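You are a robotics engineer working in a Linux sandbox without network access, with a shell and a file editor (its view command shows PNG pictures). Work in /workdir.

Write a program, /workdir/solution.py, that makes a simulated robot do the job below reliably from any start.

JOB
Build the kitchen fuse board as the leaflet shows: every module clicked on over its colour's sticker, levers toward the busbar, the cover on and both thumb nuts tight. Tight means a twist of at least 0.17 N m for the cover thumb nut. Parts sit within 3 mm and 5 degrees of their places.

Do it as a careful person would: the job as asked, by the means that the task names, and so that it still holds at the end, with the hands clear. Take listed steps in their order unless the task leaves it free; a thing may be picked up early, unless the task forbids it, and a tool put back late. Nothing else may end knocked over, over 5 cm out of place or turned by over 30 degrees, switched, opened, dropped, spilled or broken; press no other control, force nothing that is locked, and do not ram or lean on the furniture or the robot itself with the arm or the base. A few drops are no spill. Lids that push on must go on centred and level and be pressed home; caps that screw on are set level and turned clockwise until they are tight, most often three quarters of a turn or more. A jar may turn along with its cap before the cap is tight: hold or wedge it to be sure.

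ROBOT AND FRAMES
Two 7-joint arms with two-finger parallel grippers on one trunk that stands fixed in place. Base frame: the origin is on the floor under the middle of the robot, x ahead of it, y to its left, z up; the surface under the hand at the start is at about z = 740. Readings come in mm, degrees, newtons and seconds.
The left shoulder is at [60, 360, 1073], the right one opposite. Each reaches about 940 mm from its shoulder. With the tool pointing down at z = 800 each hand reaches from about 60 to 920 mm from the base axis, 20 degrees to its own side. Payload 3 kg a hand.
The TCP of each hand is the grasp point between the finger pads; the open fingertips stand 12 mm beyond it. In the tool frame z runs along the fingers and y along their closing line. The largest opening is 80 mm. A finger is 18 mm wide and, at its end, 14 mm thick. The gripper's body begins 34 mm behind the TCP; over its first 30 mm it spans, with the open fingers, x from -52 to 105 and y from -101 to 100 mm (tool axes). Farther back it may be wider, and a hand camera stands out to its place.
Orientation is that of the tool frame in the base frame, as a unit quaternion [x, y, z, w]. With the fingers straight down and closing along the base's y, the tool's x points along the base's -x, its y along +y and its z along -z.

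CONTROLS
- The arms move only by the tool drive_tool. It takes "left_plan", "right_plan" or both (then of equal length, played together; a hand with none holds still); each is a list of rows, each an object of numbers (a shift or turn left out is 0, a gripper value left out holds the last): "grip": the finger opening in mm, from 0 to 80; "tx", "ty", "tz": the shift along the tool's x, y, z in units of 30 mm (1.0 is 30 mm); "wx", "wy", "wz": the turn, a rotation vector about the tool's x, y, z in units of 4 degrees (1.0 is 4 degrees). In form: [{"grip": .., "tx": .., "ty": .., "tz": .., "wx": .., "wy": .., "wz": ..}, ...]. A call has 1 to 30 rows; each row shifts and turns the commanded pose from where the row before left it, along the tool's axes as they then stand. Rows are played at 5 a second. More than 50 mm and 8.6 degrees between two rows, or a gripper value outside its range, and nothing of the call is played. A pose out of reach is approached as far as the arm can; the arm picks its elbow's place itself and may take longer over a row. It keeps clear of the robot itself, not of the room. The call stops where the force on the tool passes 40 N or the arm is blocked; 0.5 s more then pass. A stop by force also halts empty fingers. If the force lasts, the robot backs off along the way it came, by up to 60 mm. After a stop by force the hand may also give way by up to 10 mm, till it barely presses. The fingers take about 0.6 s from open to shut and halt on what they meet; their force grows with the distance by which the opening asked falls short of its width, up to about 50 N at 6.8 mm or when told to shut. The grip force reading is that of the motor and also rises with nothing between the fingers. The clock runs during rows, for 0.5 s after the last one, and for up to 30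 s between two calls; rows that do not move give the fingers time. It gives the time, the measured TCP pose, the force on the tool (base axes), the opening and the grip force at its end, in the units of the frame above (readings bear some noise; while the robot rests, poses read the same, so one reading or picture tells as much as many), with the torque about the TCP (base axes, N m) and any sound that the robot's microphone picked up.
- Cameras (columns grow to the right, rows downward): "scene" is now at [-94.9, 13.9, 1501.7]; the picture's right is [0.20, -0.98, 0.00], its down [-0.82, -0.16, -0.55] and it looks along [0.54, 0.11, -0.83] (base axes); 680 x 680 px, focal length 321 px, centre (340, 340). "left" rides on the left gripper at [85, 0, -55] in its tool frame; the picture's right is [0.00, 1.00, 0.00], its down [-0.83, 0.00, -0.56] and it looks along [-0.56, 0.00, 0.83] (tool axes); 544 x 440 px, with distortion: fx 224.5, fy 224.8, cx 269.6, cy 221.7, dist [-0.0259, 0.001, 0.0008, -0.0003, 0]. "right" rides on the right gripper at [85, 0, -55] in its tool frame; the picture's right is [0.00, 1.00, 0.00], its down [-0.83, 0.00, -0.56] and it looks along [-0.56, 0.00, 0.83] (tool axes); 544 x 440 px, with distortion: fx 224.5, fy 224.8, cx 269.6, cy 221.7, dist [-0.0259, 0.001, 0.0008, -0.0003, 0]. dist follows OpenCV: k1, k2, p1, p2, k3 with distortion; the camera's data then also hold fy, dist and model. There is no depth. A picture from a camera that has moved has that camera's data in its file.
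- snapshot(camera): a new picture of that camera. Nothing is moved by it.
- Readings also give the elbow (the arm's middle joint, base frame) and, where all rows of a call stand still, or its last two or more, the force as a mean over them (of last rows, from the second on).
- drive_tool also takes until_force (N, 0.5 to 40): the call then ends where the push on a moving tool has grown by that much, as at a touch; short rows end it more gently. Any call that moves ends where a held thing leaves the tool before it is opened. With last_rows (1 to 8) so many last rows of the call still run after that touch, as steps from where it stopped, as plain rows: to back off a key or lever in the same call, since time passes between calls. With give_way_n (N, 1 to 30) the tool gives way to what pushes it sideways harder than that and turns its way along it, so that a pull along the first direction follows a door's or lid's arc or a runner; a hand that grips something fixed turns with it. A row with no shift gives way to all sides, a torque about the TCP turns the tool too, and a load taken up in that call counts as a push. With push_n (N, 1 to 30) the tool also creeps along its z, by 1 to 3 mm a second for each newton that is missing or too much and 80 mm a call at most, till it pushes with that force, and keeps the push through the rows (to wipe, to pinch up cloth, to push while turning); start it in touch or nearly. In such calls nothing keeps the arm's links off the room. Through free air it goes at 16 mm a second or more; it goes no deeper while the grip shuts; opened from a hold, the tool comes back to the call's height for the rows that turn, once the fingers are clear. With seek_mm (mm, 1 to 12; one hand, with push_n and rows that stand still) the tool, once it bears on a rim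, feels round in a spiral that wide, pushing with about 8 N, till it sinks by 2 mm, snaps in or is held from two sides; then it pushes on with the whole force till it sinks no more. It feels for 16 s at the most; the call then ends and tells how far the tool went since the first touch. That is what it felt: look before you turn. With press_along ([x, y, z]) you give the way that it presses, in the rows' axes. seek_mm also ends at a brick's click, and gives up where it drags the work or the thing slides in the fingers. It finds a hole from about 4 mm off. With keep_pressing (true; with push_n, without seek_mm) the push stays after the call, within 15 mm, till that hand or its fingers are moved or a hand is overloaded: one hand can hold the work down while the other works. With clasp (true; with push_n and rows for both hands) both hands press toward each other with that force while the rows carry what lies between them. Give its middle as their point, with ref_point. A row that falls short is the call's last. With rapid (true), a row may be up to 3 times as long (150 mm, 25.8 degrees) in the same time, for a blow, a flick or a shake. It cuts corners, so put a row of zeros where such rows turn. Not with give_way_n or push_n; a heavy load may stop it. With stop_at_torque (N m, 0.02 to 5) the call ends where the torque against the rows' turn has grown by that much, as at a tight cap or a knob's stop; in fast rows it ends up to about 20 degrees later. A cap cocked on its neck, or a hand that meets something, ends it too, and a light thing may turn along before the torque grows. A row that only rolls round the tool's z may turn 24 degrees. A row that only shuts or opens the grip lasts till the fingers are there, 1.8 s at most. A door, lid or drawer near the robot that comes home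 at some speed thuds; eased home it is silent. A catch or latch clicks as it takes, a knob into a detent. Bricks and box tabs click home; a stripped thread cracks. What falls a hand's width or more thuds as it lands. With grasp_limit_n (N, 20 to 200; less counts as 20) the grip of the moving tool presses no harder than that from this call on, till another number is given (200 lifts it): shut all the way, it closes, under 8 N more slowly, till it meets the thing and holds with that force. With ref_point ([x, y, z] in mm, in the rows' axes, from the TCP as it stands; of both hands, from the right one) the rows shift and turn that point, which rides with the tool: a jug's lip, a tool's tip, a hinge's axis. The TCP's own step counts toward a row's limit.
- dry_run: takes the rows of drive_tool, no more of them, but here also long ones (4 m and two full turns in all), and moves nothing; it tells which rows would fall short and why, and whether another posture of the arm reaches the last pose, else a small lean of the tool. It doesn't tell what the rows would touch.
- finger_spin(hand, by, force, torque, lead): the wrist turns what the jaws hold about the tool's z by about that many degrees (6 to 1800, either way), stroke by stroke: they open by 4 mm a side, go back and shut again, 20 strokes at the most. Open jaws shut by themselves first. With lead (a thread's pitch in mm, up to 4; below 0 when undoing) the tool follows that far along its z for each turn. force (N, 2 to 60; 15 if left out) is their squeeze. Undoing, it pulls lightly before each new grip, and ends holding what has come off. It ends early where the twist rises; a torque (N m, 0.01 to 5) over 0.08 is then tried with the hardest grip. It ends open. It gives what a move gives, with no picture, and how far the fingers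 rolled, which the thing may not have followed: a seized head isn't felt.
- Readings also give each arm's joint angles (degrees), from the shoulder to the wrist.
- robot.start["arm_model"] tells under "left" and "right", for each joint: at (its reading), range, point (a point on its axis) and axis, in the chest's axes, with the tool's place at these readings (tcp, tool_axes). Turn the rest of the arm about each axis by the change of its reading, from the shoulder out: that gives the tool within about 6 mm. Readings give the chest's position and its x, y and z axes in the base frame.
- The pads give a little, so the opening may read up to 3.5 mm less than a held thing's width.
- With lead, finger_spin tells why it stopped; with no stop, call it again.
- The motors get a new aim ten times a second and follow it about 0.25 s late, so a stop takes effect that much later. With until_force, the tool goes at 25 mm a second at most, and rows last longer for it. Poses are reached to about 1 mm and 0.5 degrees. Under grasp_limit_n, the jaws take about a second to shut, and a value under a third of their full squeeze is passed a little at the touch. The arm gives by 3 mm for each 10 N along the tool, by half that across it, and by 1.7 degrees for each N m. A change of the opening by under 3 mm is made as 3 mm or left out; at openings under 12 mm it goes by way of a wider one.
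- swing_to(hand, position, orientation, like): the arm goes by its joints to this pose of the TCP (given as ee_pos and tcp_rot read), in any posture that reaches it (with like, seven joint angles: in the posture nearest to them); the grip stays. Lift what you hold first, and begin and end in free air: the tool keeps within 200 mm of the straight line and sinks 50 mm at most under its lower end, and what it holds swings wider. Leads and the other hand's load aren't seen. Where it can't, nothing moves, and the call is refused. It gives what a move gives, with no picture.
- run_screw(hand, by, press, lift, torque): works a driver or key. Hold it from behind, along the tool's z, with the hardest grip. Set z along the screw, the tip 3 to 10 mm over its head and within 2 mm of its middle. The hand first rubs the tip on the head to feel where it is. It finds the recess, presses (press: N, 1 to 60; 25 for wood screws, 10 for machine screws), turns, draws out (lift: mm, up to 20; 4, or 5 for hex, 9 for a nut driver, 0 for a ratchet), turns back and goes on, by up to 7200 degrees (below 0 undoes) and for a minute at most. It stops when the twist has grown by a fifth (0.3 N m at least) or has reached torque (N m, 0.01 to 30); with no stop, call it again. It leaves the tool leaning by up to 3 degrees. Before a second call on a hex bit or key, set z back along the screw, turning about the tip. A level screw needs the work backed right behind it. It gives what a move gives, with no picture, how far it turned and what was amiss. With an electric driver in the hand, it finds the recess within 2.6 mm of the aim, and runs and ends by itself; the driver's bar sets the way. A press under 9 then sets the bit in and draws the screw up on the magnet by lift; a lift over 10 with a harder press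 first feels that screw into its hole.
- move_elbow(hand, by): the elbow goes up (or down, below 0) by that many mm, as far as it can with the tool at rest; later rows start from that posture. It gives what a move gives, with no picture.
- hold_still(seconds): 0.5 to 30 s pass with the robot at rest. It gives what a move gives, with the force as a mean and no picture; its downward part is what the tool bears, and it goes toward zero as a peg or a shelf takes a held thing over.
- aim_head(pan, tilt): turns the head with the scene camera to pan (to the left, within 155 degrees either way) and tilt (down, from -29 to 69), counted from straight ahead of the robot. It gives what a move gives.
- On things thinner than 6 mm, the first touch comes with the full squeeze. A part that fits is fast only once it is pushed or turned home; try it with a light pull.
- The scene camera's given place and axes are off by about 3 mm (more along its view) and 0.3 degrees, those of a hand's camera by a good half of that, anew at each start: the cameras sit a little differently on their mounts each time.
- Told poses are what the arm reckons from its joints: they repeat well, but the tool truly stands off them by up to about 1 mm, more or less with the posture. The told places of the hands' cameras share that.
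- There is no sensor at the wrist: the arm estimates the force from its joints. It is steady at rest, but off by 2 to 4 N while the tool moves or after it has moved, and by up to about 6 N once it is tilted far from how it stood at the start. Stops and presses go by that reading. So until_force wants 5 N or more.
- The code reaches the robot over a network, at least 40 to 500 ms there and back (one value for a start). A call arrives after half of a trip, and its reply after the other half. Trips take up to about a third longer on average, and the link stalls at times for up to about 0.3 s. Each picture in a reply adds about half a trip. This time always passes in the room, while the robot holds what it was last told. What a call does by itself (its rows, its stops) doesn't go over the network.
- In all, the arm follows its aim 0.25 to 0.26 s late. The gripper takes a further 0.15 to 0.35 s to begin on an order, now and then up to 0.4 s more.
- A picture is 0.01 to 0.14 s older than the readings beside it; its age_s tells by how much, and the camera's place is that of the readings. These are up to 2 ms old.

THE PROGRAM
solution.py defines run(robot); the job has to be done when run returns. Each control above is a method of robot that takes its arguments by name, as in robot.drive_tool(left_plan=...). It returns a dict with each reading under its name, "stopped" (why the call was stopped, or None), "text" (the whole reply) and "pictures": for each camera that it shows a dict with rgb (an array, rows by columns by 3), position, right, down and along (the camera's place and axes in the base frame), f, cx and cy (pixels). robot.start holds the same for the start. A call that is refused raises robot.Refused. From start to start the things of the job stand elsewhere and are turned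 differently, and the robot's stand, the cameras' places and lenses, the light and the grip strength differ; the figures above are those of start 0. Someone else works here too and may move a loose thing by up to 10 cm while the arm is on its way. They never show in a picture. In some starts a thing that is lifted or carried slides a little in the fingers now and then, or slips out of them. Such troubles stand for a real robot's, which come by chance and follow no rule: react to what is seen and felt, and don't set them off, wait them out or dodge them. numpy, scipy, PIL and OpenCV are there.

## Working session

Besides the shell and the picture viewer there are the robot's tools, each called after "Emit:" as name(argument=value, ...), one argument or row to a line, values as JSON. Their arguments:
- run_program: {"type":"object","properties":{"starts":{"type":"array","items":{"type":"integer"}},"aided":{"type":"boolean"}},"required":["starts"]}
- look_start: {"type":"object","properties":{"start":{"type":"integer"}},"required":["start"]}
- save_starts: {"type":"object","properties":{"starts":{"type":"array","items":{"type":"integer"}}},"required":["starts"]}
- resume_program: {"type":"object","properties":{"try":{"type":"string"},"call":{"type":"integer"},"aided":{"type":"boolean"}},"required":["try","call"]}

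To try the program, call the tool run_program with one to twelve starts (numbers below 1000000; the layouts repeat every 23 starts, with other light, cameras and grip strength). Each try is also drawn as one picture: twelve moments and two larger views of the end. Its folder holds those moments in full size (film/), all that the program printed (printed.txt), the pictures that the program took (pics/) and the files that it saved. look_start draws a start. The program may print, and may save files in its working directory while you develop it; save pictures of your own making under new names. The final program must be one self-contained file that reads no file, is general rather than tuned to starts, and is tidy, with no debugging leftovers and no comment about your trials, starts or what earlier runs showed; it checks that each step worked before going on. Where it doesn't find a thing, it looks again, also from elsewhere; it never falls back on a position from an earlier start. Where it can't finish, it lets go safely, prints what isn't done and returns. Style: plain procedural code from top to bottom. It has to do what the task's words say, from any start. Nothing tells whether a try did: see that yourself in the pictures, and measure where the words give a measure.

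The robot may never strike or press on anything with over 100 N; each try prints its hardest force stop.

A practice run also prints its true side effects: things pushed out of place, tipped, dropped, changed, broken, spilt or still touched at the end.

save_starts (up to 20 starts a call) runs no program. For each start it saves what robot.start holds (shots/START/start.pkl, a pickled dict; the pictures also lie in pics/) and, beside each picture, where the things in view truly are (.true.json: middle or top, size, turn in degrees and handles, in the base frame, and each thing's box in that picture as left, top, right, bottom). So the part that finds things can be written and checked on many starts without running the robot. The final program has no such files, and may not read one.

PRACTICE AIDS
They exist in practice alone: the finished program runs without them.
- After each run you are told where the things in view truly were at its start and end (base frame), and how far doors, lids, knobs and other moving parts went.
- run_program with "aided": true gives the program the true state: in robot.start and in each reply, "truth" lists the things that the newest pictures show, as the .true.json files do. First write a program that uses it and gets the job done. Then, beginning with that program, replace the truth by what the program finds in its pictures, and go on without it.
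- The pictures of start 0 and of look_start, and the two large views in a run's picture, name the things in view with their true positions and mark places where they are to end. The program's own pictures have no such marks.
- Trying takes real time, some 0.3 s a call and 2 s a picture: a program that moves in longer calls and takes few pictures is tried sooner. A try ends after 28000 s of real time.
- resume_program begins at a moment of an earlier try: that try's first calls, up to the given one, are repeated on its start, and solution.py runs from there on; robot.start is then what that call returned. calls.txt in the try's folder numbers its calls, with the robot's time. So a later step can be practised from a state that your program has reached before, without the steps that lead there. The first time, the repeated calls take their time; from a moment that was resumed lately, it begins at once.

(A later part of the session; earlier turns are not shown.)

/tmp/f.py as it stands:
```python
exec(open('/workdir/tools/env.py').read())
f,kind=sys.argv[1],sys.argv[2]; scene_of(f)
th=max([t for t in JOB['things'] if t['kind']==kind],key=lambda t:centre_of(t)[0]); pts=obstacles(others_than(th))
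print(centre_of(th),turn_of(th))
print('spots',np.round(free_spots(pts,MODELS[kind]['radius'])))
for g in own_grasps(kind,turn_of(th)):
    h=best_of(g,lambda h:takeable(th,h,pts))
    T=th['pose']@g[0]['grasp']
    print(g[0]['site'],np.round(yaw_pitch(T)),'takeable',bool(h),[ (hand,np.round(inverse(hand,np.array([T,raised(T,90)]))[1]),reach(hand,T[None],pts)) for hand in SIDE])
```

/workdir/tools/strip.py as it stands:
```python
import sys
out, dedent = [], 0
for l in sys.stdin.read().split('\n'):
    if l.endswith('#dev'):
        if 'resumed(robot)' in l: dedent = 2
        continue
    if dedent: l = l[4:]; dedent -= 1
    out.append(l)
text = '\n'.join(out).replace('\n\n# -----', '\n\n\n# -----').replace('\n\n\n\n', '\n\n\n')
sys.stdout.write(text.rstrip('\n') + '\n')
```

View /workdir/view/a.png

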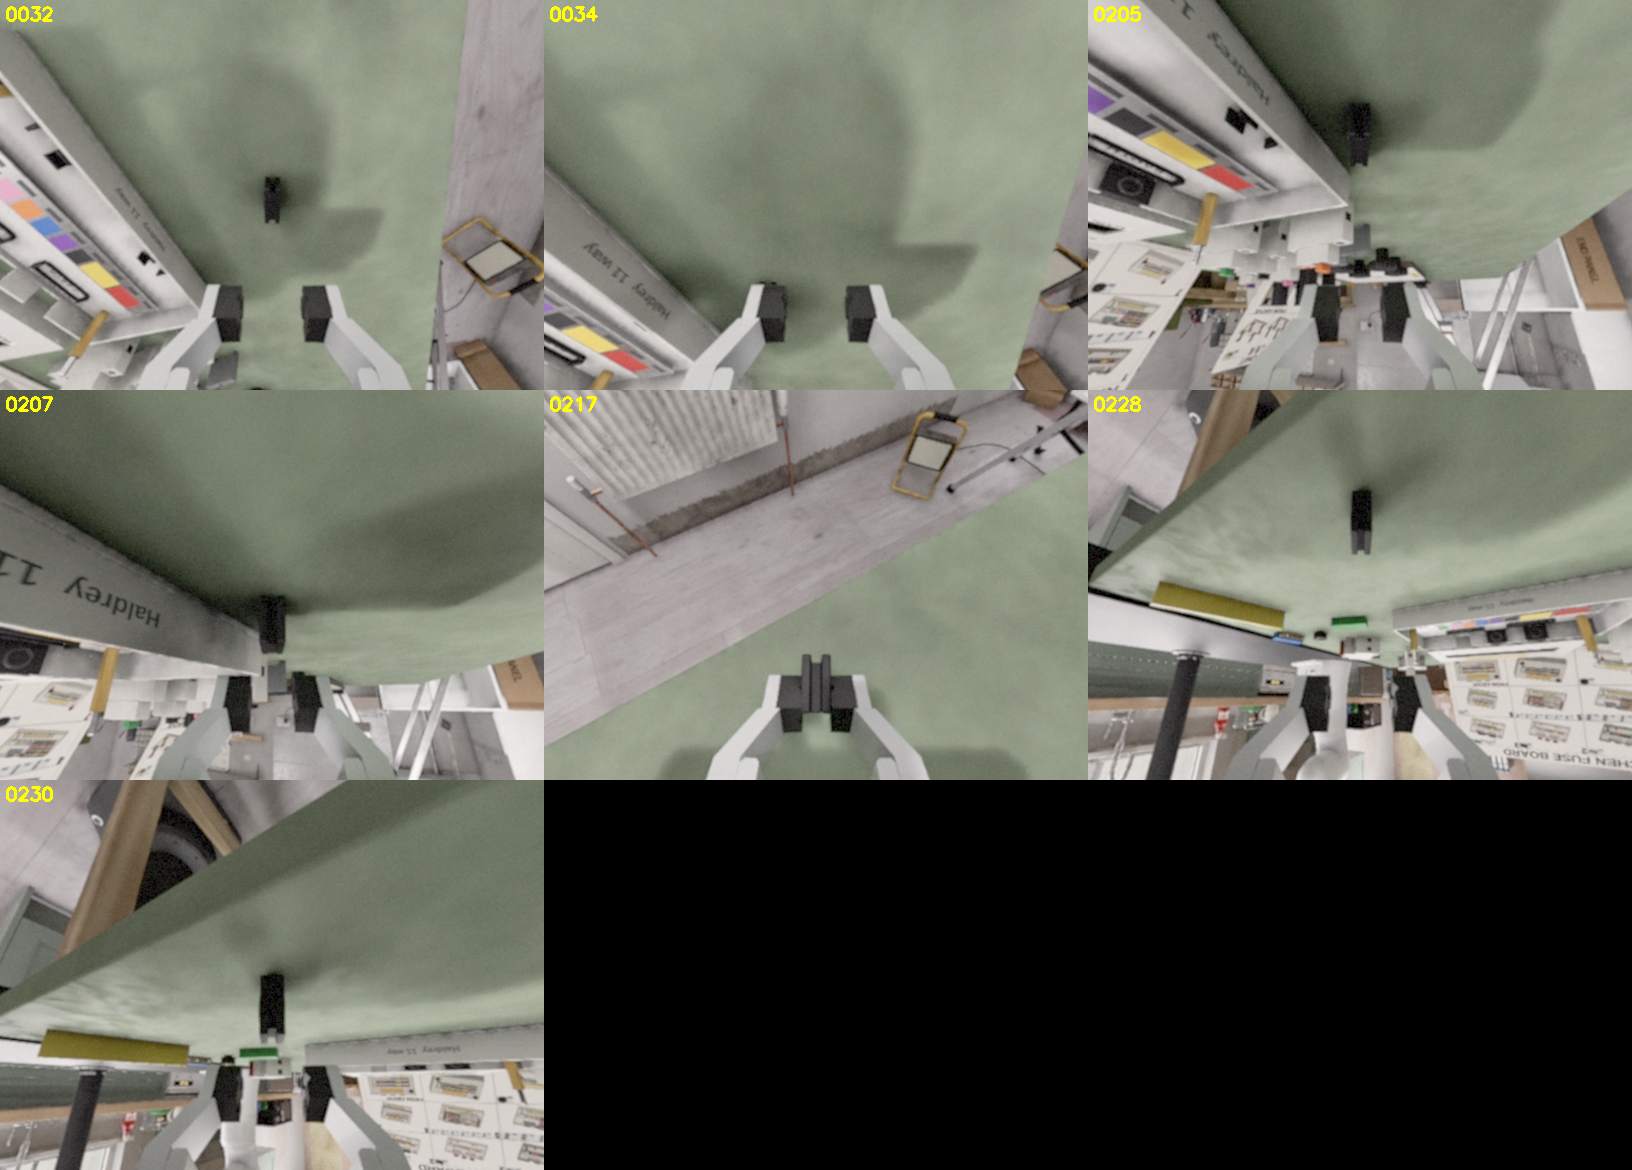

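```bash
cd /workdir; ls; cmp solution.py final_042.py && echo same; wc -l solution.py; ls src; cat build.sh; ls runs 2>/dev/null | tail -30
```

```text
__pycache__
build.sh
exp
exp2
final_042.py
pics
runs
shots
solution.py
src
src_bak1
src_bak2
src_bak3
src_bak4
src_bak5
src_bak6
src_bak7
src_bak8
start0
tools
view
same
2151 solution.py
00_head.py
10_geometry.py
20_models.py
30_vision.py
35_search.py
37_fallen.py
40_arm.py
50_obstacles.py
60_plan.py
70_survey.py
80_handle.py
85_insert.py
90_run.py
#!/bin/bash
# ./build.sh [exp files]   dev build;  RES=runs/x/stateNNNN.pkl ./build.sh ... embeds a state;  ./build.sh final
cd /workdir
if [ "$1" = final ]; then cat src/*.py | python tools/strip.py > solution.py
else cat src/*.py exp/dev.py > solution.py; for f in "$@"; do cat exp/$f.py >> solution.py; done
  if [ -n "$RES" ]; then python -c "import base64,zlib;print('RESUME =',base64.b64encode(zlib.compress(open('$RES','rb').read())))" >> solution.py; fi
fi
python -m py_compile solution.py; python -m pyflakes solution.py 2>/dev/null
040_start79
040_start80
040_start81
040_start82
040_start83
041_start82
042_start84
042_start85
042_start86
042_start87
042_start88
042_start89
042_start90
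042_start91
042_start92
042_start93
042_start94
042_start95
043_start100
043_start101
043_start102
043_start103
043_start104
043_start105
043_start106
043_start107
043_start96
043_start97
043_start98
043_start99
```

```bash
cd /workdir; cat src/37_fallen.py; cat runs/043_start106/printed.txt | cut -c1-220 | head -120
```

```text
# ---------------------------------------------------------------- finding a thing that has fallen, however it lies

def cells_of(points):
    """Row and column indices into maps of the table."""
    cells = np.clip((points[..., :2] - AREA[0]) / CELL + 0.5, 0, np.array(JOB['over table'].shape[::-1]) - 1).astype(np.int32)
    return cells[..., 1], cells[..., 0]


def height_map(points):
    heights = np.full(JOB['over table'].shape, JOB['table'], np.float32)
    np.maximum.at(heights, cells_of(points), points[:, 2])
    return cv2.morphologyEx(heights, cv2.MORPH_CLOSE, np.ones((3, 3), np.uint8))


def foreseen(view, things):
    """The depth and the colour (-1: unknown) that each pixel of the halved picture has if only those things are there."""
    rows, columns = np.indices((BODY_ROW // 2, view['image'].shape[1] // 2)).reshape(2, -1) * 2 + 0.5
    rays = np.c_[(np.c_[columns, rows] - view['centre']) / view['focal'], 0 * rows + 1] @ view['camera'][:3, :3].T
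    eye, inland = view['camera'][:3, 3], cv2.erode(JOB['over table'], np.ones((9, 9), np.uint8), borderValue=0)
    depths = (JOB['table'] - eye[2]) / np.minimum(rays[:, 2], -0.01)
    paints = np.where(inland[cells_of(eye + depths[:, None] * rays)], 0, -1)
    for thing in things:
        model, start, ways = MODELS[thing['kind']], apply(np.linalg.inv(thing['pose']), [eye]), rays @ thing['pose'][:3, :3]
        near = np.flatnonzero(crosses(start, ways, bounds(model['boxes']), np.inf))
        enter, leave = passage(start, ways[near], model['boxes'])
        enter[enter >= leave] = np.inf
        nearer = enter.min(1) < depths[near]
        depths[near[nearer]], paints[near[nearer]] = enter.min(1)[nearer], model['colours'][enter.argmin(1)][nearer]
    tops = cv2.dilate(height_map(JOB['fixtures']), np.ones((5, 5), np.uint8))
    for share in np.linspace(0.3, 0.99, 24):
        points = eye + share * depths[:, None] * rays
        paints[tops[cells_of(points)] > points[:, 2]] = -1
    return depths.reshape(BODY_ROW // 2, -1) * (open_pixels(view)[:BODY_ROW:2, ::2] > 0), paints.reshape(BODY_ROW // 2, -1)


def clues(view, things):
    """Depths, and what speaks for one more thing: how much better each colour fits, and edges in four directions; coarse and fine."""
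    depths, paints = foreseen(view, things)
    likeness = cv2.resize(memberships(view)[:BODY_ROW], depths.shape[::-1]) / np.float32(255)
    likeness[..., 1] = likeness[..., 1:3].max(2)
    explained = (cv2.dilate(np.uint8(paints[..., None] == np.arange(len(COLOURS))), np.ones((2, 2), np.uint8)) * likeness).max(2)
    across, down = (slopes[:BODY_ROW] for slopes in gradients(view))
    slopes = np.dstack([np.linalg.norm(down * np.cos(turn) - across * np.sin(turn), axis=2) for turn in np.radians([0, 45, 90, 135])])
    edges = cv2.resize(np.float32(slopes / (slopes + 10)), depths.shape[::-1])
    values = np.dstack([likeness - np.maximum(explained, 0.25)[..., None] - 0.5 * edges.max(2, keepdims=True), 2 * edges - np.roll(edges, 2, 2) - 0.2])
    values[paints < 0] = np.minimum(values[paints < 0], 0)
    coarse = cv2.GaussianBlur(values, (0, 0), 1.5) + np.float32(0.1) * (paints >= 0)[..., None]
    return [(np.pad(depths, 1), np.pad(layers, ((1, 1), (1, 1), (0, 0)))) for layers in (coarse, values)]


def probes(kind, count):
    """So many points on a thing's faces, on its edges and under its faces; the weights of those outside as seen from each corner of space."""
    model, random = MODELS[kind], np.random.default_rng(0)
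    shares = np.bincount(model['paints'])[model['paints']] ** -0.5 * ((kind != 'cover') | (model['normals'][:, 2] >= 0))
    faces, edges = random.choice(len(shares), count, p=shares / shares.sum()), random.permutation(len(model['edges']))[:count]
    points = np.concatenate([model['faces'][faces], model['edges'][edges]])
    shown = [~crosses(points, way, grown(model['boxes'], -0.1), np.inf) for way in corners(np.array([[-1, -1.1, -1.2], [1, 1.1, 1.2]]))]
    inside = np.clip(points[:count] - 3 * model['normals'][faces], *grown(bounds(model['boxes']), -3)[0])
    return np.concatenate([points, inside]) - model['middle'], model['paints'][faces], model['directions'][edges], np.array(shown) / np.float32(count)


def unlikely(places, near):
    """What speaks against a fallen thing's being at those places: it seldom gets far or stays high up."""
    return 0.0004 * np.linalg.norm(places[:, :2] - near[:2], axis=1) + 0.001 * (places[:, 2] - JOB['table'])


def support(turns, places, probe, views, maps, heights, near):
    """How much speaks for a thing with each of those turns and middles, less how far it sinks into what is there."""
    offsets, paints, directions, weights = probe
    points, inside = np.split(np.float32(offsets @ np.swapaxes(turns, 1, 2) + places[:, None]), [weights.shape[1]], 1)
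    ways, total = np.float32(directions @ np.swapaxes(turns, 1, 2)), 0
    for view, (depths, values) in zip(views, maps):
        eye, axes = np.float32(view['camera'][:3, 3]), np.float32(view['camera'][:3, :3])
        local, along = (points - eye) @ axes, ways @ axes
        depth = np.maximum(local[..., 2], 1)
        x, y = local[..., 0] / depth, local[..., 1] / depth
        slant = np.arctan2(along[..., 1] - y[:, len(paints):] * along[..., 2], along[..., 0] - x[:, len(paints):] * along[..., 2])
        layers = np.c_[np.tile(paints, (len(turns), 1)), len(COLOURS) + np.int32(slant * 4 / np.pi + 4.5) % 4]
        column, row = (np.int32(np.clip((ray * view['focal'] + middle) / 2 + 1.25, 0, size - 1))
                       for ray, middle, size in zip((x, y), view['centre'], depths.shape[::-1]))
        pixels, corner = row * depths.shape[1] + column, (((eye - places)[:, None] @ turns)[:, 0] > 0) @ (1, 2, 4)
        total += (values.take(pixels * values.shape[2] + layers) * (depth < depths.take(pixels) + 2) * weights[corner]).sum(1)
    return total / len(views) - 0.3 * np.clip(heights[cells_of(inside)] - inside[..., 2], 0, 8).mean(1) - unlikely(places, near)


def first_guesses(thing, scene, random, count):
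    """Turns and middles that put the thing near its last place, roughly on one of its sides, where its main colour shows."""
    model, (heights, near) = MODELS[thing['kind']], scene[2:]
    places = np.append(near[:2], 0) + random.uniform((-220, -220, 4), (220, 220, 50), (150000, 3))
    places[:, 2] += heights[cells_of(places)]
    ball = 4 * np.r_[np.eye(3), -np.eye(3), np.eye(3) / 2], np.full(6, np.bincount(model['paints']).argmax()), np.zeros((0, 3)), np.full((8, 6), 1 / 6)
    scores = support(np.tile(np.eye(3), (len(places), 1, 1)), places, ball, *scene) - 1.5 * unlikely(places, near) + random.gumbel(0, 0.05, len(places))
    rests = Rotation.from_rotvec(random.choice(UPRIGHT if thing['kind'] == 'cover' else UPRIGHT + SIDES + ENDS + TOP, count), degrees=True)
    tilts = Rotation.from_rotvec(random.normal(size=(count, 3)) * random.uniform(0, 40, (count, 1)), degrees=True)
    yaws = yaw_pitch(level(thing))[0] + random.uniform(0, 360, (count, 1)) * (random.random((count, 1)) > 0.4)
    turns = (Rotation.from_euler('z', yaws, degrees=True) * tilts * rests).as_matrix()
    offsets = (turns @ (random.choice(model['faces'], count) - model['middle'])[..., None])[..., 0]
    return turns, random.choice(places[np.argsort(-scores)[:1500]], count) - offsets * (0.9 if thing['kind'] == 'cover' else 0.4)


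def fittest(scores, places, count):
    """So many of the best guesses, and not all of them from one place."""
    cells = np.int32(places[:, :2] / 25) @ (1, 100)
    order = np.lexsort((-scores, cells))
    rivals = np.arange(len(order)) - np.searchsorted(cells[order], cells[order])
    return order[np.argsort(0.3 * rivals / count - scores[order])[:count]]


def varied(turns, places, probe, scene, random, spread, flips=False):
    """For each guess the best of some variants: turns, middles and scores. With flips, some are put on another side."""
    count, tries = len(places), min(300, 12000 // len(places))
    steps = random.normal(size=(count, tries, 6)) * random.uniform(0.2, 1.3, (count, tries, 1)) * np.repeat(spread, 3)
    steps[:, 0], turns = 0, np.repeat(turns[:, None], tries, 1)
    if flips:
        turns[:, 1::4] = turns[:, 1::4] @ random.choice(Rotation.create_group('O').as_matrix(), turns[:, 1::4].shape[:2])
    turns = Rotation.from_rotvec(steps[..., 3:].reshape(-1, 3), degrees=True).as_matrix() @ turns.reshape(-1, 3, 3)
    places = (places[:, None] + steps[..., :3]).reshape(-1, 3)
    scores = support(turns, places, probe, *scene)
    best = scores.reshape(count, -1).argmax(1) + tries * np.arange(count)
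    return turns[best], places[best], scores[best]


def distinct(kind, turns, places, scores):
    """The better guesses as things, the best first and no two alike."""
    things = []
    for k in np.argsort(-scores):
        pose = frame(places[k], rotation_vector(turns[k])) @ frame(-MODELS[kind]['middle'])
        if kind == 'nut':  # being round, it may as well have its x level
            pose = pose @ flat(0, 0, 0, np.degrees(np.arctan2(-pose[2, 0], pose[2, 1])))
        if scores[k] > max(0, scores.max() - 0.12) and all(np.abs(pose - other['pose'])[:3].max() > 15 for other in things):
            things.append({'kind': kind, 'pose': pose, 'match': np.clip(2 * scores[k] + 0.1, 0.3, 1), 'fallen': True})
    return things


def fallen(thing, views, others):
    """The thing as it may lie after a fall, on or against anything: turned anyhow, or much as it was."""
    kind, random = thing['kind'], np.random.default_rng(JOB['surveys'])
    heights, size = height_map(np.concatenate([JOB['fixtures'], *map(top_points, others)])), (MODELS[kind]['radius'] / 50) ** 0.5
    coarse, fine = ((views, maps, heights, centre_of(thing)) for maps in zip(*(clues(view, others) for view in views)))
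    turns, places = first_guesses(thing, coarse, random, 50000)
    scores, spread = support(turns, places, probes(kind, 30), *coarse), np.array([6 * size, 14 / size])
    for stage, count in enumerate((1200, 900, 600, 450, 300, 200, 140, 110, 80, 60, 40, 30)):
        best, probe, scene = fittest(scores, places, count), probes(kind, 100 if stage > 5 else 40), fine if stage > 5 else coarse
        turns, places, scores = varied(turns[best], places[best], probe, scene, random, spread * 0.87 ** stage, stage > 5)
    things = distinct(kind, turns, places, scores)[:10]
    for leeway in (0, 0.5):
        guesses = np.tile(level(thing)[:3, :3], (len(places), 1, 1)), places
        for share in (1, 0.4):
            guesses = varied(*guesses[:2], probe, fine, random, spread * share * (1, leeway))
        things += distinct(kind, *guesses)[:3]
    note('fallen', kind, [(centre_of(t).round(), round(float(t['match']) / 2, 2)) for t in things[:4]], 'best %.2f' % scores.max())  #dev
    return things


def seen_through(thing, views, others):
    """How clearly the views show edges of the others that the thing would have to hide (0 to 1)."""
    found, sought = 0, 20
    for view, other in ((view, other) for view in views for other in others):
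        points, model = apply(other['pose'], MODELS[other['kind']]['edges']), MODELS[other['kind']]
        local = apply(np.linalg.inv(thing['pose']), np.r_[points, [view['camera'][:3, 3]]])
        hidden = np.flatnonzero(crosses(local[:-1], local[-1] - local[:-1], grown(MODELS[thing['kind']]['boxes'], -1.5)))
        hidden = hidden[in_sight(view, points[hidden], others)]
        if len(hidden):
            _, weights, shares, _ = edge_terms(view, points[hidden], model['directions'][hidden] @ other['pose'][:3, :3].T, 0, 0.7)
            found, sought = found + weights @ shares, sought + shares.sum()
    return found / sought


def credible(thing, views, others):
    """How far a fallen thing is to be believed (0 to 1): it has to hide what is behind it, and not have been reached for in vain."""
    missed = sum(other['kind'] == thing['kind'] and np.abs(other['pose'] - thing['pose'])[:3].max() < 6 for other in JOB['missed'])
    return 0.7 ** missed * max(0, 1 - max(0, seen_through(thing, views, others) - 0.1) / max(thing['sharpness'], 0.01))
35 grommet fail; 244 grommet fail; The fuse board is built and both nuts are tight.
```

```bash
cd /workdir; cat src/90_run.py; cat runs/043_start102/printed.txt | cut -c1-220 | head -100
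```

```text
# ---------------------------------------------------------------- the job

def begin(robot):
    start = robot.start
    chest = frame(start['chest position'])
    chest[:3, :3] = np.array(start['chest axes']).T
    mount = frame(CAMERA_AT, (0, CAMERA_LEAN, 0)) @ frame(turn=(0, 0, 90))
    JOB.update({'robot': robot, 'reply': start, 'arms': start['arm_model'], 'chest': chest, 'mounts': dict.fromkeys(SIDE, mount),
                'tints': {}, 'table': 740.0, 'things': [], 'load': None, 'hand': 'left', 'sounds': '', 'surveys': 0, 'leeway': 0,
                'pinches': {}, 'missed': [], 'to do': steps()})
    for kind, blocks in kind_blocks().items():
        build_model(kind, blocks)


def carry_out(thing, option):
    """Makes one move and leaves the hand empty. Gives 'moved', 'seated', 'failed', or 'stuck' where no new try can help."""
    expected = thing['pose']
    if not take(thing, option):
        JOB['missed'].append(dict(thing, pose=expected))
        return 'failed' if expected[:3, 0] @ thing['pose'][:3, 0] > 0 else 'moved'
    if 'seat' in option:
        outcome = insert(thing, option['seat'])
    else:
        outcome = 'moved' if set_down(option['goal'], option['gap']) else 'failed'
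    if JOB['load']:
        put_back(option['gap'])
    return outcome


def doubted_thing(kind, choice):
    """What to look for from close by after a setback: the thing itself if it was seen well, else one where a thing last left the hand."""
    thing = choice[0] if choice else next((thing for thing in JOB['things'] if thing['kind'] == kind), None)
    if thing and thing['merit'] > SURE_MERIT or 'left last' not in JOB:
        return thing
    shift = apply(flat(0, 0, 0, 137 * JOB['surveys']), [(70, 0, 0)])[0]
    return {'kind': kind, 'pose': frame(shift) @ JOB['left last']['pose']}


def install(kind, seats):
    """Gets a thing of that kind into its seat, looking round anew after each failure; True once it is there."""
    JOB['failed'], setbacks = [], 0
    for _ in range(30):
        choice = JOB['case'] and next_move(kind, seats)
        log_choice(kind, choice)  #dev
        start = choice and (choice[1]['hand'], choice[0]['pose'] @ choice[1]['grasp'])
        outcome = carry_out(*choice) if choice else 'failed'
        if outcome not in ('seated', 'moved'): print(JOB['calls'], kind[:7], outcome[:4], end='; ')  #dev
        if outcome == 'failed':
            setbacks += 1 if choice else 2
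            if setbacks > 9:
                break
            JOB['failed'] += [start] if choice else []
            checkpoint(doubted_thing(kind, choice))  #dev
            survey(doubted_thing(kind, choice))
        elif outcome != 'moved':
            return outcome == 'seated'
    return False


def run(robot):
    if not resumed(robot):  #dev
        begin(robot)
        survey()
    checkpoint()  #dev
    while JOB['to do'] and install(*JOB['to do'][0]):
        JOB['to do'].pop(0)
        checkpoint()  #dev
    for hand in sorted(SIDE, key=lambda hand: hand != JOB['hand']):
        park(hand)
    if JOB['to do']:
        print('Not done:', ', '.join(kind for kind, _ in JOB['to do']))
    else:
        print('The fuse board is built and both nuts are tight.')
35 grommet fail; 242 grommet fail; grommet NO PLAN
296 grommet fail; grommet NO PLAN
334 grommet fail; grommet NO PLAN
378 grommet fail; grommet NO PLAN
413 grommet fail; grommet NO PLAN
460 grommet fail; Not done: grommet, busbar, neutral bar, earth bar, red module, yellow module, dark module, purple module, blue module, orange module, pink module, green module, white module, end stop, end stop, cover, 
```

```bash
cd /workdir; ls runs/043_start106 | head -30; ls runs/043_start102 | head -30; cat exp/dev.py | head -80
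```

```text
audit-115.png
audit.pkl
audit115.png
calls.txt
film
film.png
fits.pkl
i0032.png
i0034.png
i0097.png
i0099.png
i0112.png
i0119.png
i0147.png
i0153.png
i0155.png
i0167.png
i0177.png
i0179.png
i0192.png
i0198.png
i0225.png
i0230.png
i0232.png
i0301.png
i0303.png
i0313.png
i0319.png
i0346.png
i0352.png
calls.txt
film
film.png
fits.pkl
i0032.png
i0034.png
i0095.png
i0097.png
i0107.png
i0113.png
i0142.png
i0152.png
i0154.png
i0167.png
i0173.png
i0201.png
i0205.png
i0207.png
i0217.png
i0228.png
i0230.png
log.txt
pics
printed.txt
solution.py
state0026.pkl
state0035.pkl
state0142.pkl
state0201.pkl
state0242.pkl

import json, pickle, time, os
np.set_printoptions(precision=1, suppress=True, linewidth=250)
JOB['calls'] = 0
LOG = open('log.txt', 'w') if os.environ.get('OFFLINE') is None else None
RESUME = None
def note(*a):
    s = '[%d %.0fs] ' % (JOB['calls'], JOB.get('reply', {}).get('t', 0)) + ' '.join(str(x) for x in a)
    if LOG: LOG.write(s + '\n'); LOG.flush()
    else: print(s)
def extra():
    r = JOB['reply']
    return [l[:260] for l in r['text'].split('\n') if l and not l.startswith(('left_', 'right_', 'chest', 'head', 't:', 'left joints', 'right joints', 'stops so far'))]
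def log_call(control, arguments):
    JOB['calls'] += 1
    ex = extra()
    if LOG:
        h = JOB['hand']; t = tool_now(h); C = JOB['case']['pose'] if JOB.get('case') else np.eye(4)
        with open('trace.txt', 'a') as f:
            f.write('%d %s %s %s %s F %s T %s op %s %s %s\n' % (JOB['calls'], control[:5], h[0], (np.linalg.inv(C) @ t)[:3, 3], np.round(yaw_pitch(t), 1), force_now(h) @ C[:3, :3],
                    (100 * np.array(JOB['reply'][h + '_wrist_torque']) @ C[:3, :3]).round(), opening(h), 'STOP' if JOB['reply']['stopped'] else '', [l for l in ex if l.startswith('heard')] or ''))
    ex = [l.split('; the commanded')[0] for l in ex if 'changed by as much as was asked' not in l]
    if ex: note('   !', control, {k: v for k, v in arguments.items() if k in ('until_force', 'push_n', 'seek_mm')} or '', ex)
def shot(name, view, things, others=()):
    s = 2
    im = cv2.resize((255 * (view['image'][:400] / 255) ** .75).astype(np.uint8), None, fx=s, fy=s, interpolation=cv2.INTER_CUBIC)
    for k, t in enumerate(things):
        P = apply(t['pose'], MODELS[t['kind']]['edges'])
        for q in (project(view, P[showing_edges(view, t, others)])[0] + .5) * s - .5:
            cv2.circle(im, (int(q[0] * 16), int(q[1] * 16)), 10, ((255, 0, 0), (0, 255, 255))[k % 2], -1, cv2.LINE_AA, 4)
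    cv2.imwrite('v%04d_%s.jpg' % (JOB['calls'], name), im[:, :, ::-1])
def log_fit(tag, view, start, fitted, around, colour):
    ax = view['tool'][:3, :3] if tag == 'load' else np.eye(3)
    note('  fit', tag, start['kind'], 'shift', (centre_of(fitted) - centre_of(start)) @ ax, 'turn', rotation_vector(fitted['pose'] @ np.linalg.inv(start['pose'])) @ ax,
         'sharp %.2f n %d' % (fitted['sharpness'], fitted['samples']), np.round(colour, 2).tolist() or '')
    cv2.imwrite('i%04d.png' % JOB['calls'], view['image'][:, :, ::-1])
    with open('fits.pkl', 'ab') as f:
        pickle.dump({'call': JOB['calls'], 'tag': tag, 'kind': start['kind'], 'start': start['pose'], 'pose': fitted['pose'], 'left': len(JOB['to do']),
                     'view': {k: view[k] for k in ('focal', 'centre', 'hand', 'gap', 'tool', 'camera')}, 'around': [{'kind': t['kind'], 'pose': t['pose']} for t in around]}, f)
def log_survey(views):
    JOB.pop('debug', None)
    if JOB['surveys'] > 1:
        keep = [dict({k: v[k] for k in ('focal', 'centre', 'hand', 'gap', 'tool', 'camera')}, image=cv2.imencode('.png', v['image'])[1]) for v in views]
        pickle.dump({'views': keep, 'tints': JOB['tints'], 'things': JOB['things'], 'left': len(JOB['to do'])}, open('survey%04d.pkl' % JOB['calls'], 'wb'))
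    note('survey:', '; '.join('%s %s %s %.2f' % (t['kind'], centre_of(t)[:2].round().astype(int), ('up' if turn_of(t) in UPRIGHT else turn_of(t)) if rests_flat(t) else 'ASKEW %s' % t['pose'][2, :3].round(2).tolist(), t['merit']) for t in JOB['things']))
    missing = [k for k, _ in JOB['to do']]
    for t in JOB['things']:
        if t['kind'] in missing: missing.remove(t['kind'])
    if missing: print('survey', JOB['calls'], missing or '', [t['kind'] for t in JOB['things'] if not rests_flat(t)] or '')
def log_choice(kind, choice):
    if not choice: note('=== ', kind, 'NO PLAN'); print(kind, 'NO PLAN'); return
    th, o = choice; a = yaw_pitch(th['pose'] @ o['grasp']); b = yaw_pitch(o['goal'] @ o['grasp'])
    note('=== ', kind, ('' if th['kind'] == kind else 'CLEAR ' + th['kind']) + ('PINCH w%.1f' % o['width'] if 'play' in o else ''), centre_of(th), '%s site %d %s y%d p%d > y%d p%d slack %d worth %.0f' % (o['hand'], o.get('site', 9), o['grasp'][:3, 3].round(1), *np.round(a), *np.round(b), o['gap'] - o['width'], o['worth']), 'SEAT' if 'seat' in o else 'to %s' % o['goal'][:2, 3])
def checkpoint(choice=None):
    state = {k: v for k, v in JOB.items() if k not in ('robot', 'reply')}; state['doubted'] = choice
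    pickle.dump(state, open('state%04d.pkl' % JOB['calls'], 'wb'))
    note('checkpoint', JOB['to do'][0][0] if JOB['to do'] else '', 'cpu %.0f' % time.process_time())
def resumed(robot):
    if RESUME is None: return False
    import base64, zlib
    JOB.update(pickle.loads(zlib.decompress(base64.b64decode(RESUME))), robot=robot, reply=robot.start)
    for kind, blocks in kind_blocks().items(): build_model(kind, blocks)
    done = steps()[:len(steps()) - len(JOB['to do'])]
    for kind, seats in done: add_to_case(kind, seats[0])
    JOB['to do'] = steps()[len(done):]; JOB.setdefault('surveys', 1); JOB.setdefault('failed', []); JOB.setdefault('leeway', 0); JOB.setdefault('pinches', {}); JOB.setdefault('missed', []); JOB.setdefault('fixtures', JOB['strangers'])
    if JOB.get('doubted'): survey(JOB.pop('doubted'))
    return True
def rep(tag, goal=None):
    h = JOB['hand']; r = JOB['reply']; t = tool_now(h); C = JOB['case']['pose'][:3, :3]
    note('##', tag, 'off', (t[:3, 3] - goal[:3, 3]) @ C, 'turn', rotation_vector(t @ np.linalg.inv(goal)) @ C, 'F', np.array(r[h + '_contact_force']) @ C, 'op', r[h + '_opening'])
SHOTS = []
def log_look(p, hand):
    JOB['calls'] += 1
    if not JOB['tints']:
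        SHOTS.append(dict(p, hand=hand, tcp=JOB['reply'][hand + '_ee_pos'], gap=opening(hand)))
        if len(SHOTS) == 2 * len(SURVEY):
            pickle.dump(SHOTS, open('survey.pkl', 'wb')); SHOTS.clear()
```

```bash
cd /workdir; cat src/70_survey.py; cat tools/sv.py
```

```text
# ---------------------------------------------------------------- looking round and getting about

def look(hand):
    picture = JOB['robot'].snapshot(camera=hand)['pictures'][hand]
    log_look(picture, hand)  #dev
    return make_view(picture, hand, JOB['reply'][hand + '_ee_pos'], opening(hand))


def standing():
    """All known things but the one in the hand."""
    return others_than(JOB['load']) if JOB['load'] else JOB['things']


def way_is_clear(hand, start, end, points):
    """Whether hand, arm and load miss everything while the joints go from start to end."""
    joints, load = np.linspace(start, end, int(abs(end - start).max() / 4) + 2), JOB['load']
    for angles, tool in zip(joints, raised(forward(hand, joints)[0], -10)):
        if load:
            pose, boxes = tool @ np.linalg.inv(load['grasp']), MODELS[load['kind']]['boxes']
            if over_table(pose, boxes) < 12 or clearance(pose, boxes, points) < 12:
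                return False
        if over_table(tool, body_boxes()) < 30 or hand_clearance(tool, opening(hand), points) < 12 or arm_clearance(hand, angles, points) < 0:
            return False
    return True


def load_gone():
    return bool(JOB['load']) and abs(opening(JOB['hand']) - JOB['load']['opening']) > 2.5


def rise(hand, goal, least):
    """Goes up until the way to above the goal is clear; gives the pose there and its joint angles."""
    points, lifts = obstacles(standing()), np.arange(0, 361, 30)
    ends, end_spare = inverse(hand, np.array([raised(goal, lift) for lift in lifts]))
    for _ in range(4):
        here = tool_now(hand)
        starts, start_spare = inverse(hand, np.array([raised(here, lift) for lift in lifts]))
        starts[0], start_spare[0] = joints_now(hand), 1
        pairs = sorted(((a, b) for a in np.flatnonzero(start_spare > 0) for b in np.flatnonzero(end_spare > 0)), key=sum)
        clear = (pair for pair in pairs if lifts[pair[1]] >= least and way_is_clear(hand, starts[pair[0]], ends[pair[1]], points))
        first, last = next(clear, pairs[-1] if pairs else (0, 0))
        note('travel', hand, goal[:3, 3], np.round(yaw_pitch(goal)), 'lifts', lifts[first], lifts[last], 'HIGHEST' if not pairs or (first, last) == pairs[-1] else '')  #dev
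        if first == 0 or not move(hand, raised(here, lifts[first])):
            break
    return raised(goal, lifts[last]), ends[last]


def travel(hand, goal):
    """Up, across, and down to the goal, on a higher way if one is barred; True if the tool got there."""
    for retry in range(3):
        above, joints = rise(hand, goal, 60 * retry)
        if not load_gone() and swing(hand, above, joints, straight=retry == 1):
            return move(hand, goal)
        if load_gone():
            break
        move(hand, raised(tool_now(hand), 60))
    return False


def park(hand):
    goal = hand_pose((PARK[0], SIDE[hand] * PARK[1], PARK[2]), 0)
    if np.linalg.norm(tool_now(hand)[:3, 3] - goal[:3, 3]) > 30:
        travel(hand, goal)


def use(hand):
    """Gets the other arm out of the way."""
    park('left' if hand == 'right' else 'right')
    JOB['hand'] = hand


def survey_poses(x, y, yaw, pitch):
    """Each survey looks from slightly different places."""
    x, y = x + 20 * np.cos(2.4 * JOB['surveys']) - 20, y + 45 * np.sin(2.4 * JOB['surveys'])
    return {hand: hand_pose((x, y - 400 * (hand == 'right'), SURVEY_HEIGHT), yaw, pitch) for hand in SIDE}


def survey_pictures():
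    """Pictures of the whole table from both hands."""
    if JOB['surveys']:
        for hand in sorted(SIDE, key=lambda hand: hand != JOB['hand']):
            travel(hand, survey_poses(*SURVEY[0])[hand])
    else:
        move_both({hand: raised(tool_now(hand), max(0, SURVEY_HEIGHT - tool_now(hand)[2, 3])) for hand in SIDE})
    call('drive_tool', left_plan=[{'grip': 80.0}], right_plan=[{'grip': 80.0}])
    views = []
    for station in SURVEY:
        move_both(survey_poses(*station))
        views += [look(hand) for hand in SIDE]
    JOB['surveys'] += 1
    return views


def close_pictures(place):
    """Pictures from low over that place, from as many sides as an arm gets to."""
    points, centre = obstacles(JOB['things']), np.append(place[:2], JOB['table'] + 65)
    tools = np.array([hand_pose(centre, yaw, pitch) @ frame((0, 0, -130)) for yaw in range(0, 360, 30) for pitch in (0, 25, -25, 45)])
    roomy = np.array([hand_clearance(raised(tool, -10), 80, points) >= 12 for tool in tools])
    usable = {hand: tools[roomy & (reach(hand, tools, points) > 8)] for hand in SIDE}
    hand = max(SIDE, key=lambda hand: len(usable[hand]))
    if not len(usable[hand]):
        return []
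    eyes = (usable[hand] @ JOB['mounts'][hand])[:, :3, 3] - centre
    wishes = [apply(flat(0, 0, 0, 45 * k), [(-140, 0, 130) if k % 2 else (-80, 0, 180)]) for k in range(8)]
    chosen = dict.fromkeys(np.linalg.norm(eyes - wish, axis=1).argmin() for wish in wishes)
    use(hand)
    set_grip(hand, 80)
    return [look(hand) for index in chosen if travel(hand, usable[hand][index])]


def learn_cameras(views):
    for hand in SIDE:
        own = [view for view in views if view['hand'] == hand]
        JOB['mounts'][hand] = frame(np.median([calibrate(view) for view in own], 0)) @ JOB['mounts'][hand]
        for view in own:
            view['camera'] = view['tool'] @ JOB['mounts'][hand]
        balance(hand, views)


def survey(doubted=None):
    """Finds the case, the parts that are still to go in, and all else that is in the way. Looks again if one is missing."""
    kinds = ['case'] + [kind for kind, _ in JOB['to do']]
    close = close_pictures(centre_of(doubted)) if doubted else []
    for _ in range(2):
        views = survey_pictures() + close
        if not JOB['tints']:
            learn_cameras(views)
        volume = colour_volume(views, *AREA)
        JOB['over table'] = table_outline(volume)
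        trusted = [thing for thing in JOB['things'] if thing is not doubted]
        if close:
            trusted += fallen(doubted, close, [thing for thing in trusted if thing['merit'] > SURE_MERIT])
        found = search(volume, views, kinds, trusted)
        JOB['things'] = [dict(thing, number=number) for number, thing in enumerate(found)]
        JOB['case'] = next((thing for thing in JOB['things'] if thing['kind'] == 'case'), None)
        JOB['strangers'] = strangers(views, found, JOB['over table'])
        log_survey(views)  #dev
        if sum(thing['merit'] > SURE_MERIT for thing in found) == len(kinds):
            break
    JOB.setdefault('fixtures', JOB['strangers'])
# sv.py RUN:CALL:kind ... : close views of a saved survey with the found things of that kind drawn
exec(open('/workdir/tools/drops.py').read())
def load_survey(run,call):
    S=pickle.load(open('/workdir/runs/%s/survey%04d.pkl'%(run,call),'rb'))
    st=sorted(glob.glob('/workdir/runs/%s/state*.pkl'%run)); before=[f for f in st if int(f[-8:-4])<call][-1]; after=[f for f in st if int(f[-8:-4])>=call][0]
    B=pickle.load(open(before,'rb')); JOB.update(B); JOB['tints']=S['tints']; JOB['things']=S['things']; JOB['case']=[t for t in S['things'] if t['kind']=='case'][0]
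    A=pickle.load(open(after,'rb')); JOB['strangers']=A['strangers']; JOB['over table']=A['over table']
    build_model('case',kind_blocks()['case']); gave=[]
    import re
    n=0
    for l in open('/workdir/runs/%s/log.txt'%run):
        m=re.match(r'\[(\d+) ',l)
        if m and int(m.group(1))>call: break
        if 'GAVE UP' in l: gave.append(n)
        if '  seated' in l or 'GAVE UP' in l: pass
        if 'checkpoint' in l: 
            f='/workdir/runs/%s/state%04d.pkl'%(run,int(m.group(1))); n=20-len(pickle.load(open(f,'rb'))['to do'])
    for i,(k,seats) in enumerate(steps()[:20-S['left']]):
        if i not in gave: add_to_case(k,seats[0])
    JOB['to do']=steps()[20-S['left']:]
    for v in S['views']: v['image']=cv2.imdecode(v['image'],1)
    S['before']=B; return S
if sys.argv[0].endswith('sv.py'):
    ims=[]
    for a in sys.argv[1:]:
        run,call,kind=a.split(':'); S=load_survey('038_start'+run if len(run)==2 else run,int(call)); kind=JOB['to do'][0][0] if not kind else kind
        T=[t for t in S['things'] if t['kind'].startswith(kind)]; d=S['before']['doubted']
        th=min(T,key=lambda t:np.linalg.norm(centre_of(t)-centre_of(d))) if T and d else T[0] if T else d
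        th=next((t for t in T if 'fallen' in t),th)
        print(a,th['kind'],centre_of(th).round(),'in case',apply(np.linalg.inv(JOB['case']['pose']),[centre_of(th)])[0].round(),th['pose'][2,:3].round(2),'merit %.2f'%th.get('merit',0),'fallen' in th,len(S['views']))
        for v in best_views(S['views'],th,8)[::2]:
            im,P=crop(v,centre_of(th),270,max(150,2.4*MODELS[th['kind']]['radius'])); E_=apply(th['pose'],MODELS[th['kind']]['edges'])
            for q in P(E_[in_sight(v,E_,JOB['things'])])[::2]: cv2.circle(im,(int(q[0]),int(q[1])),1,(255,0,0),-1)
            ims.append(im)
    save('view/a.png',tile(ims,4))
```

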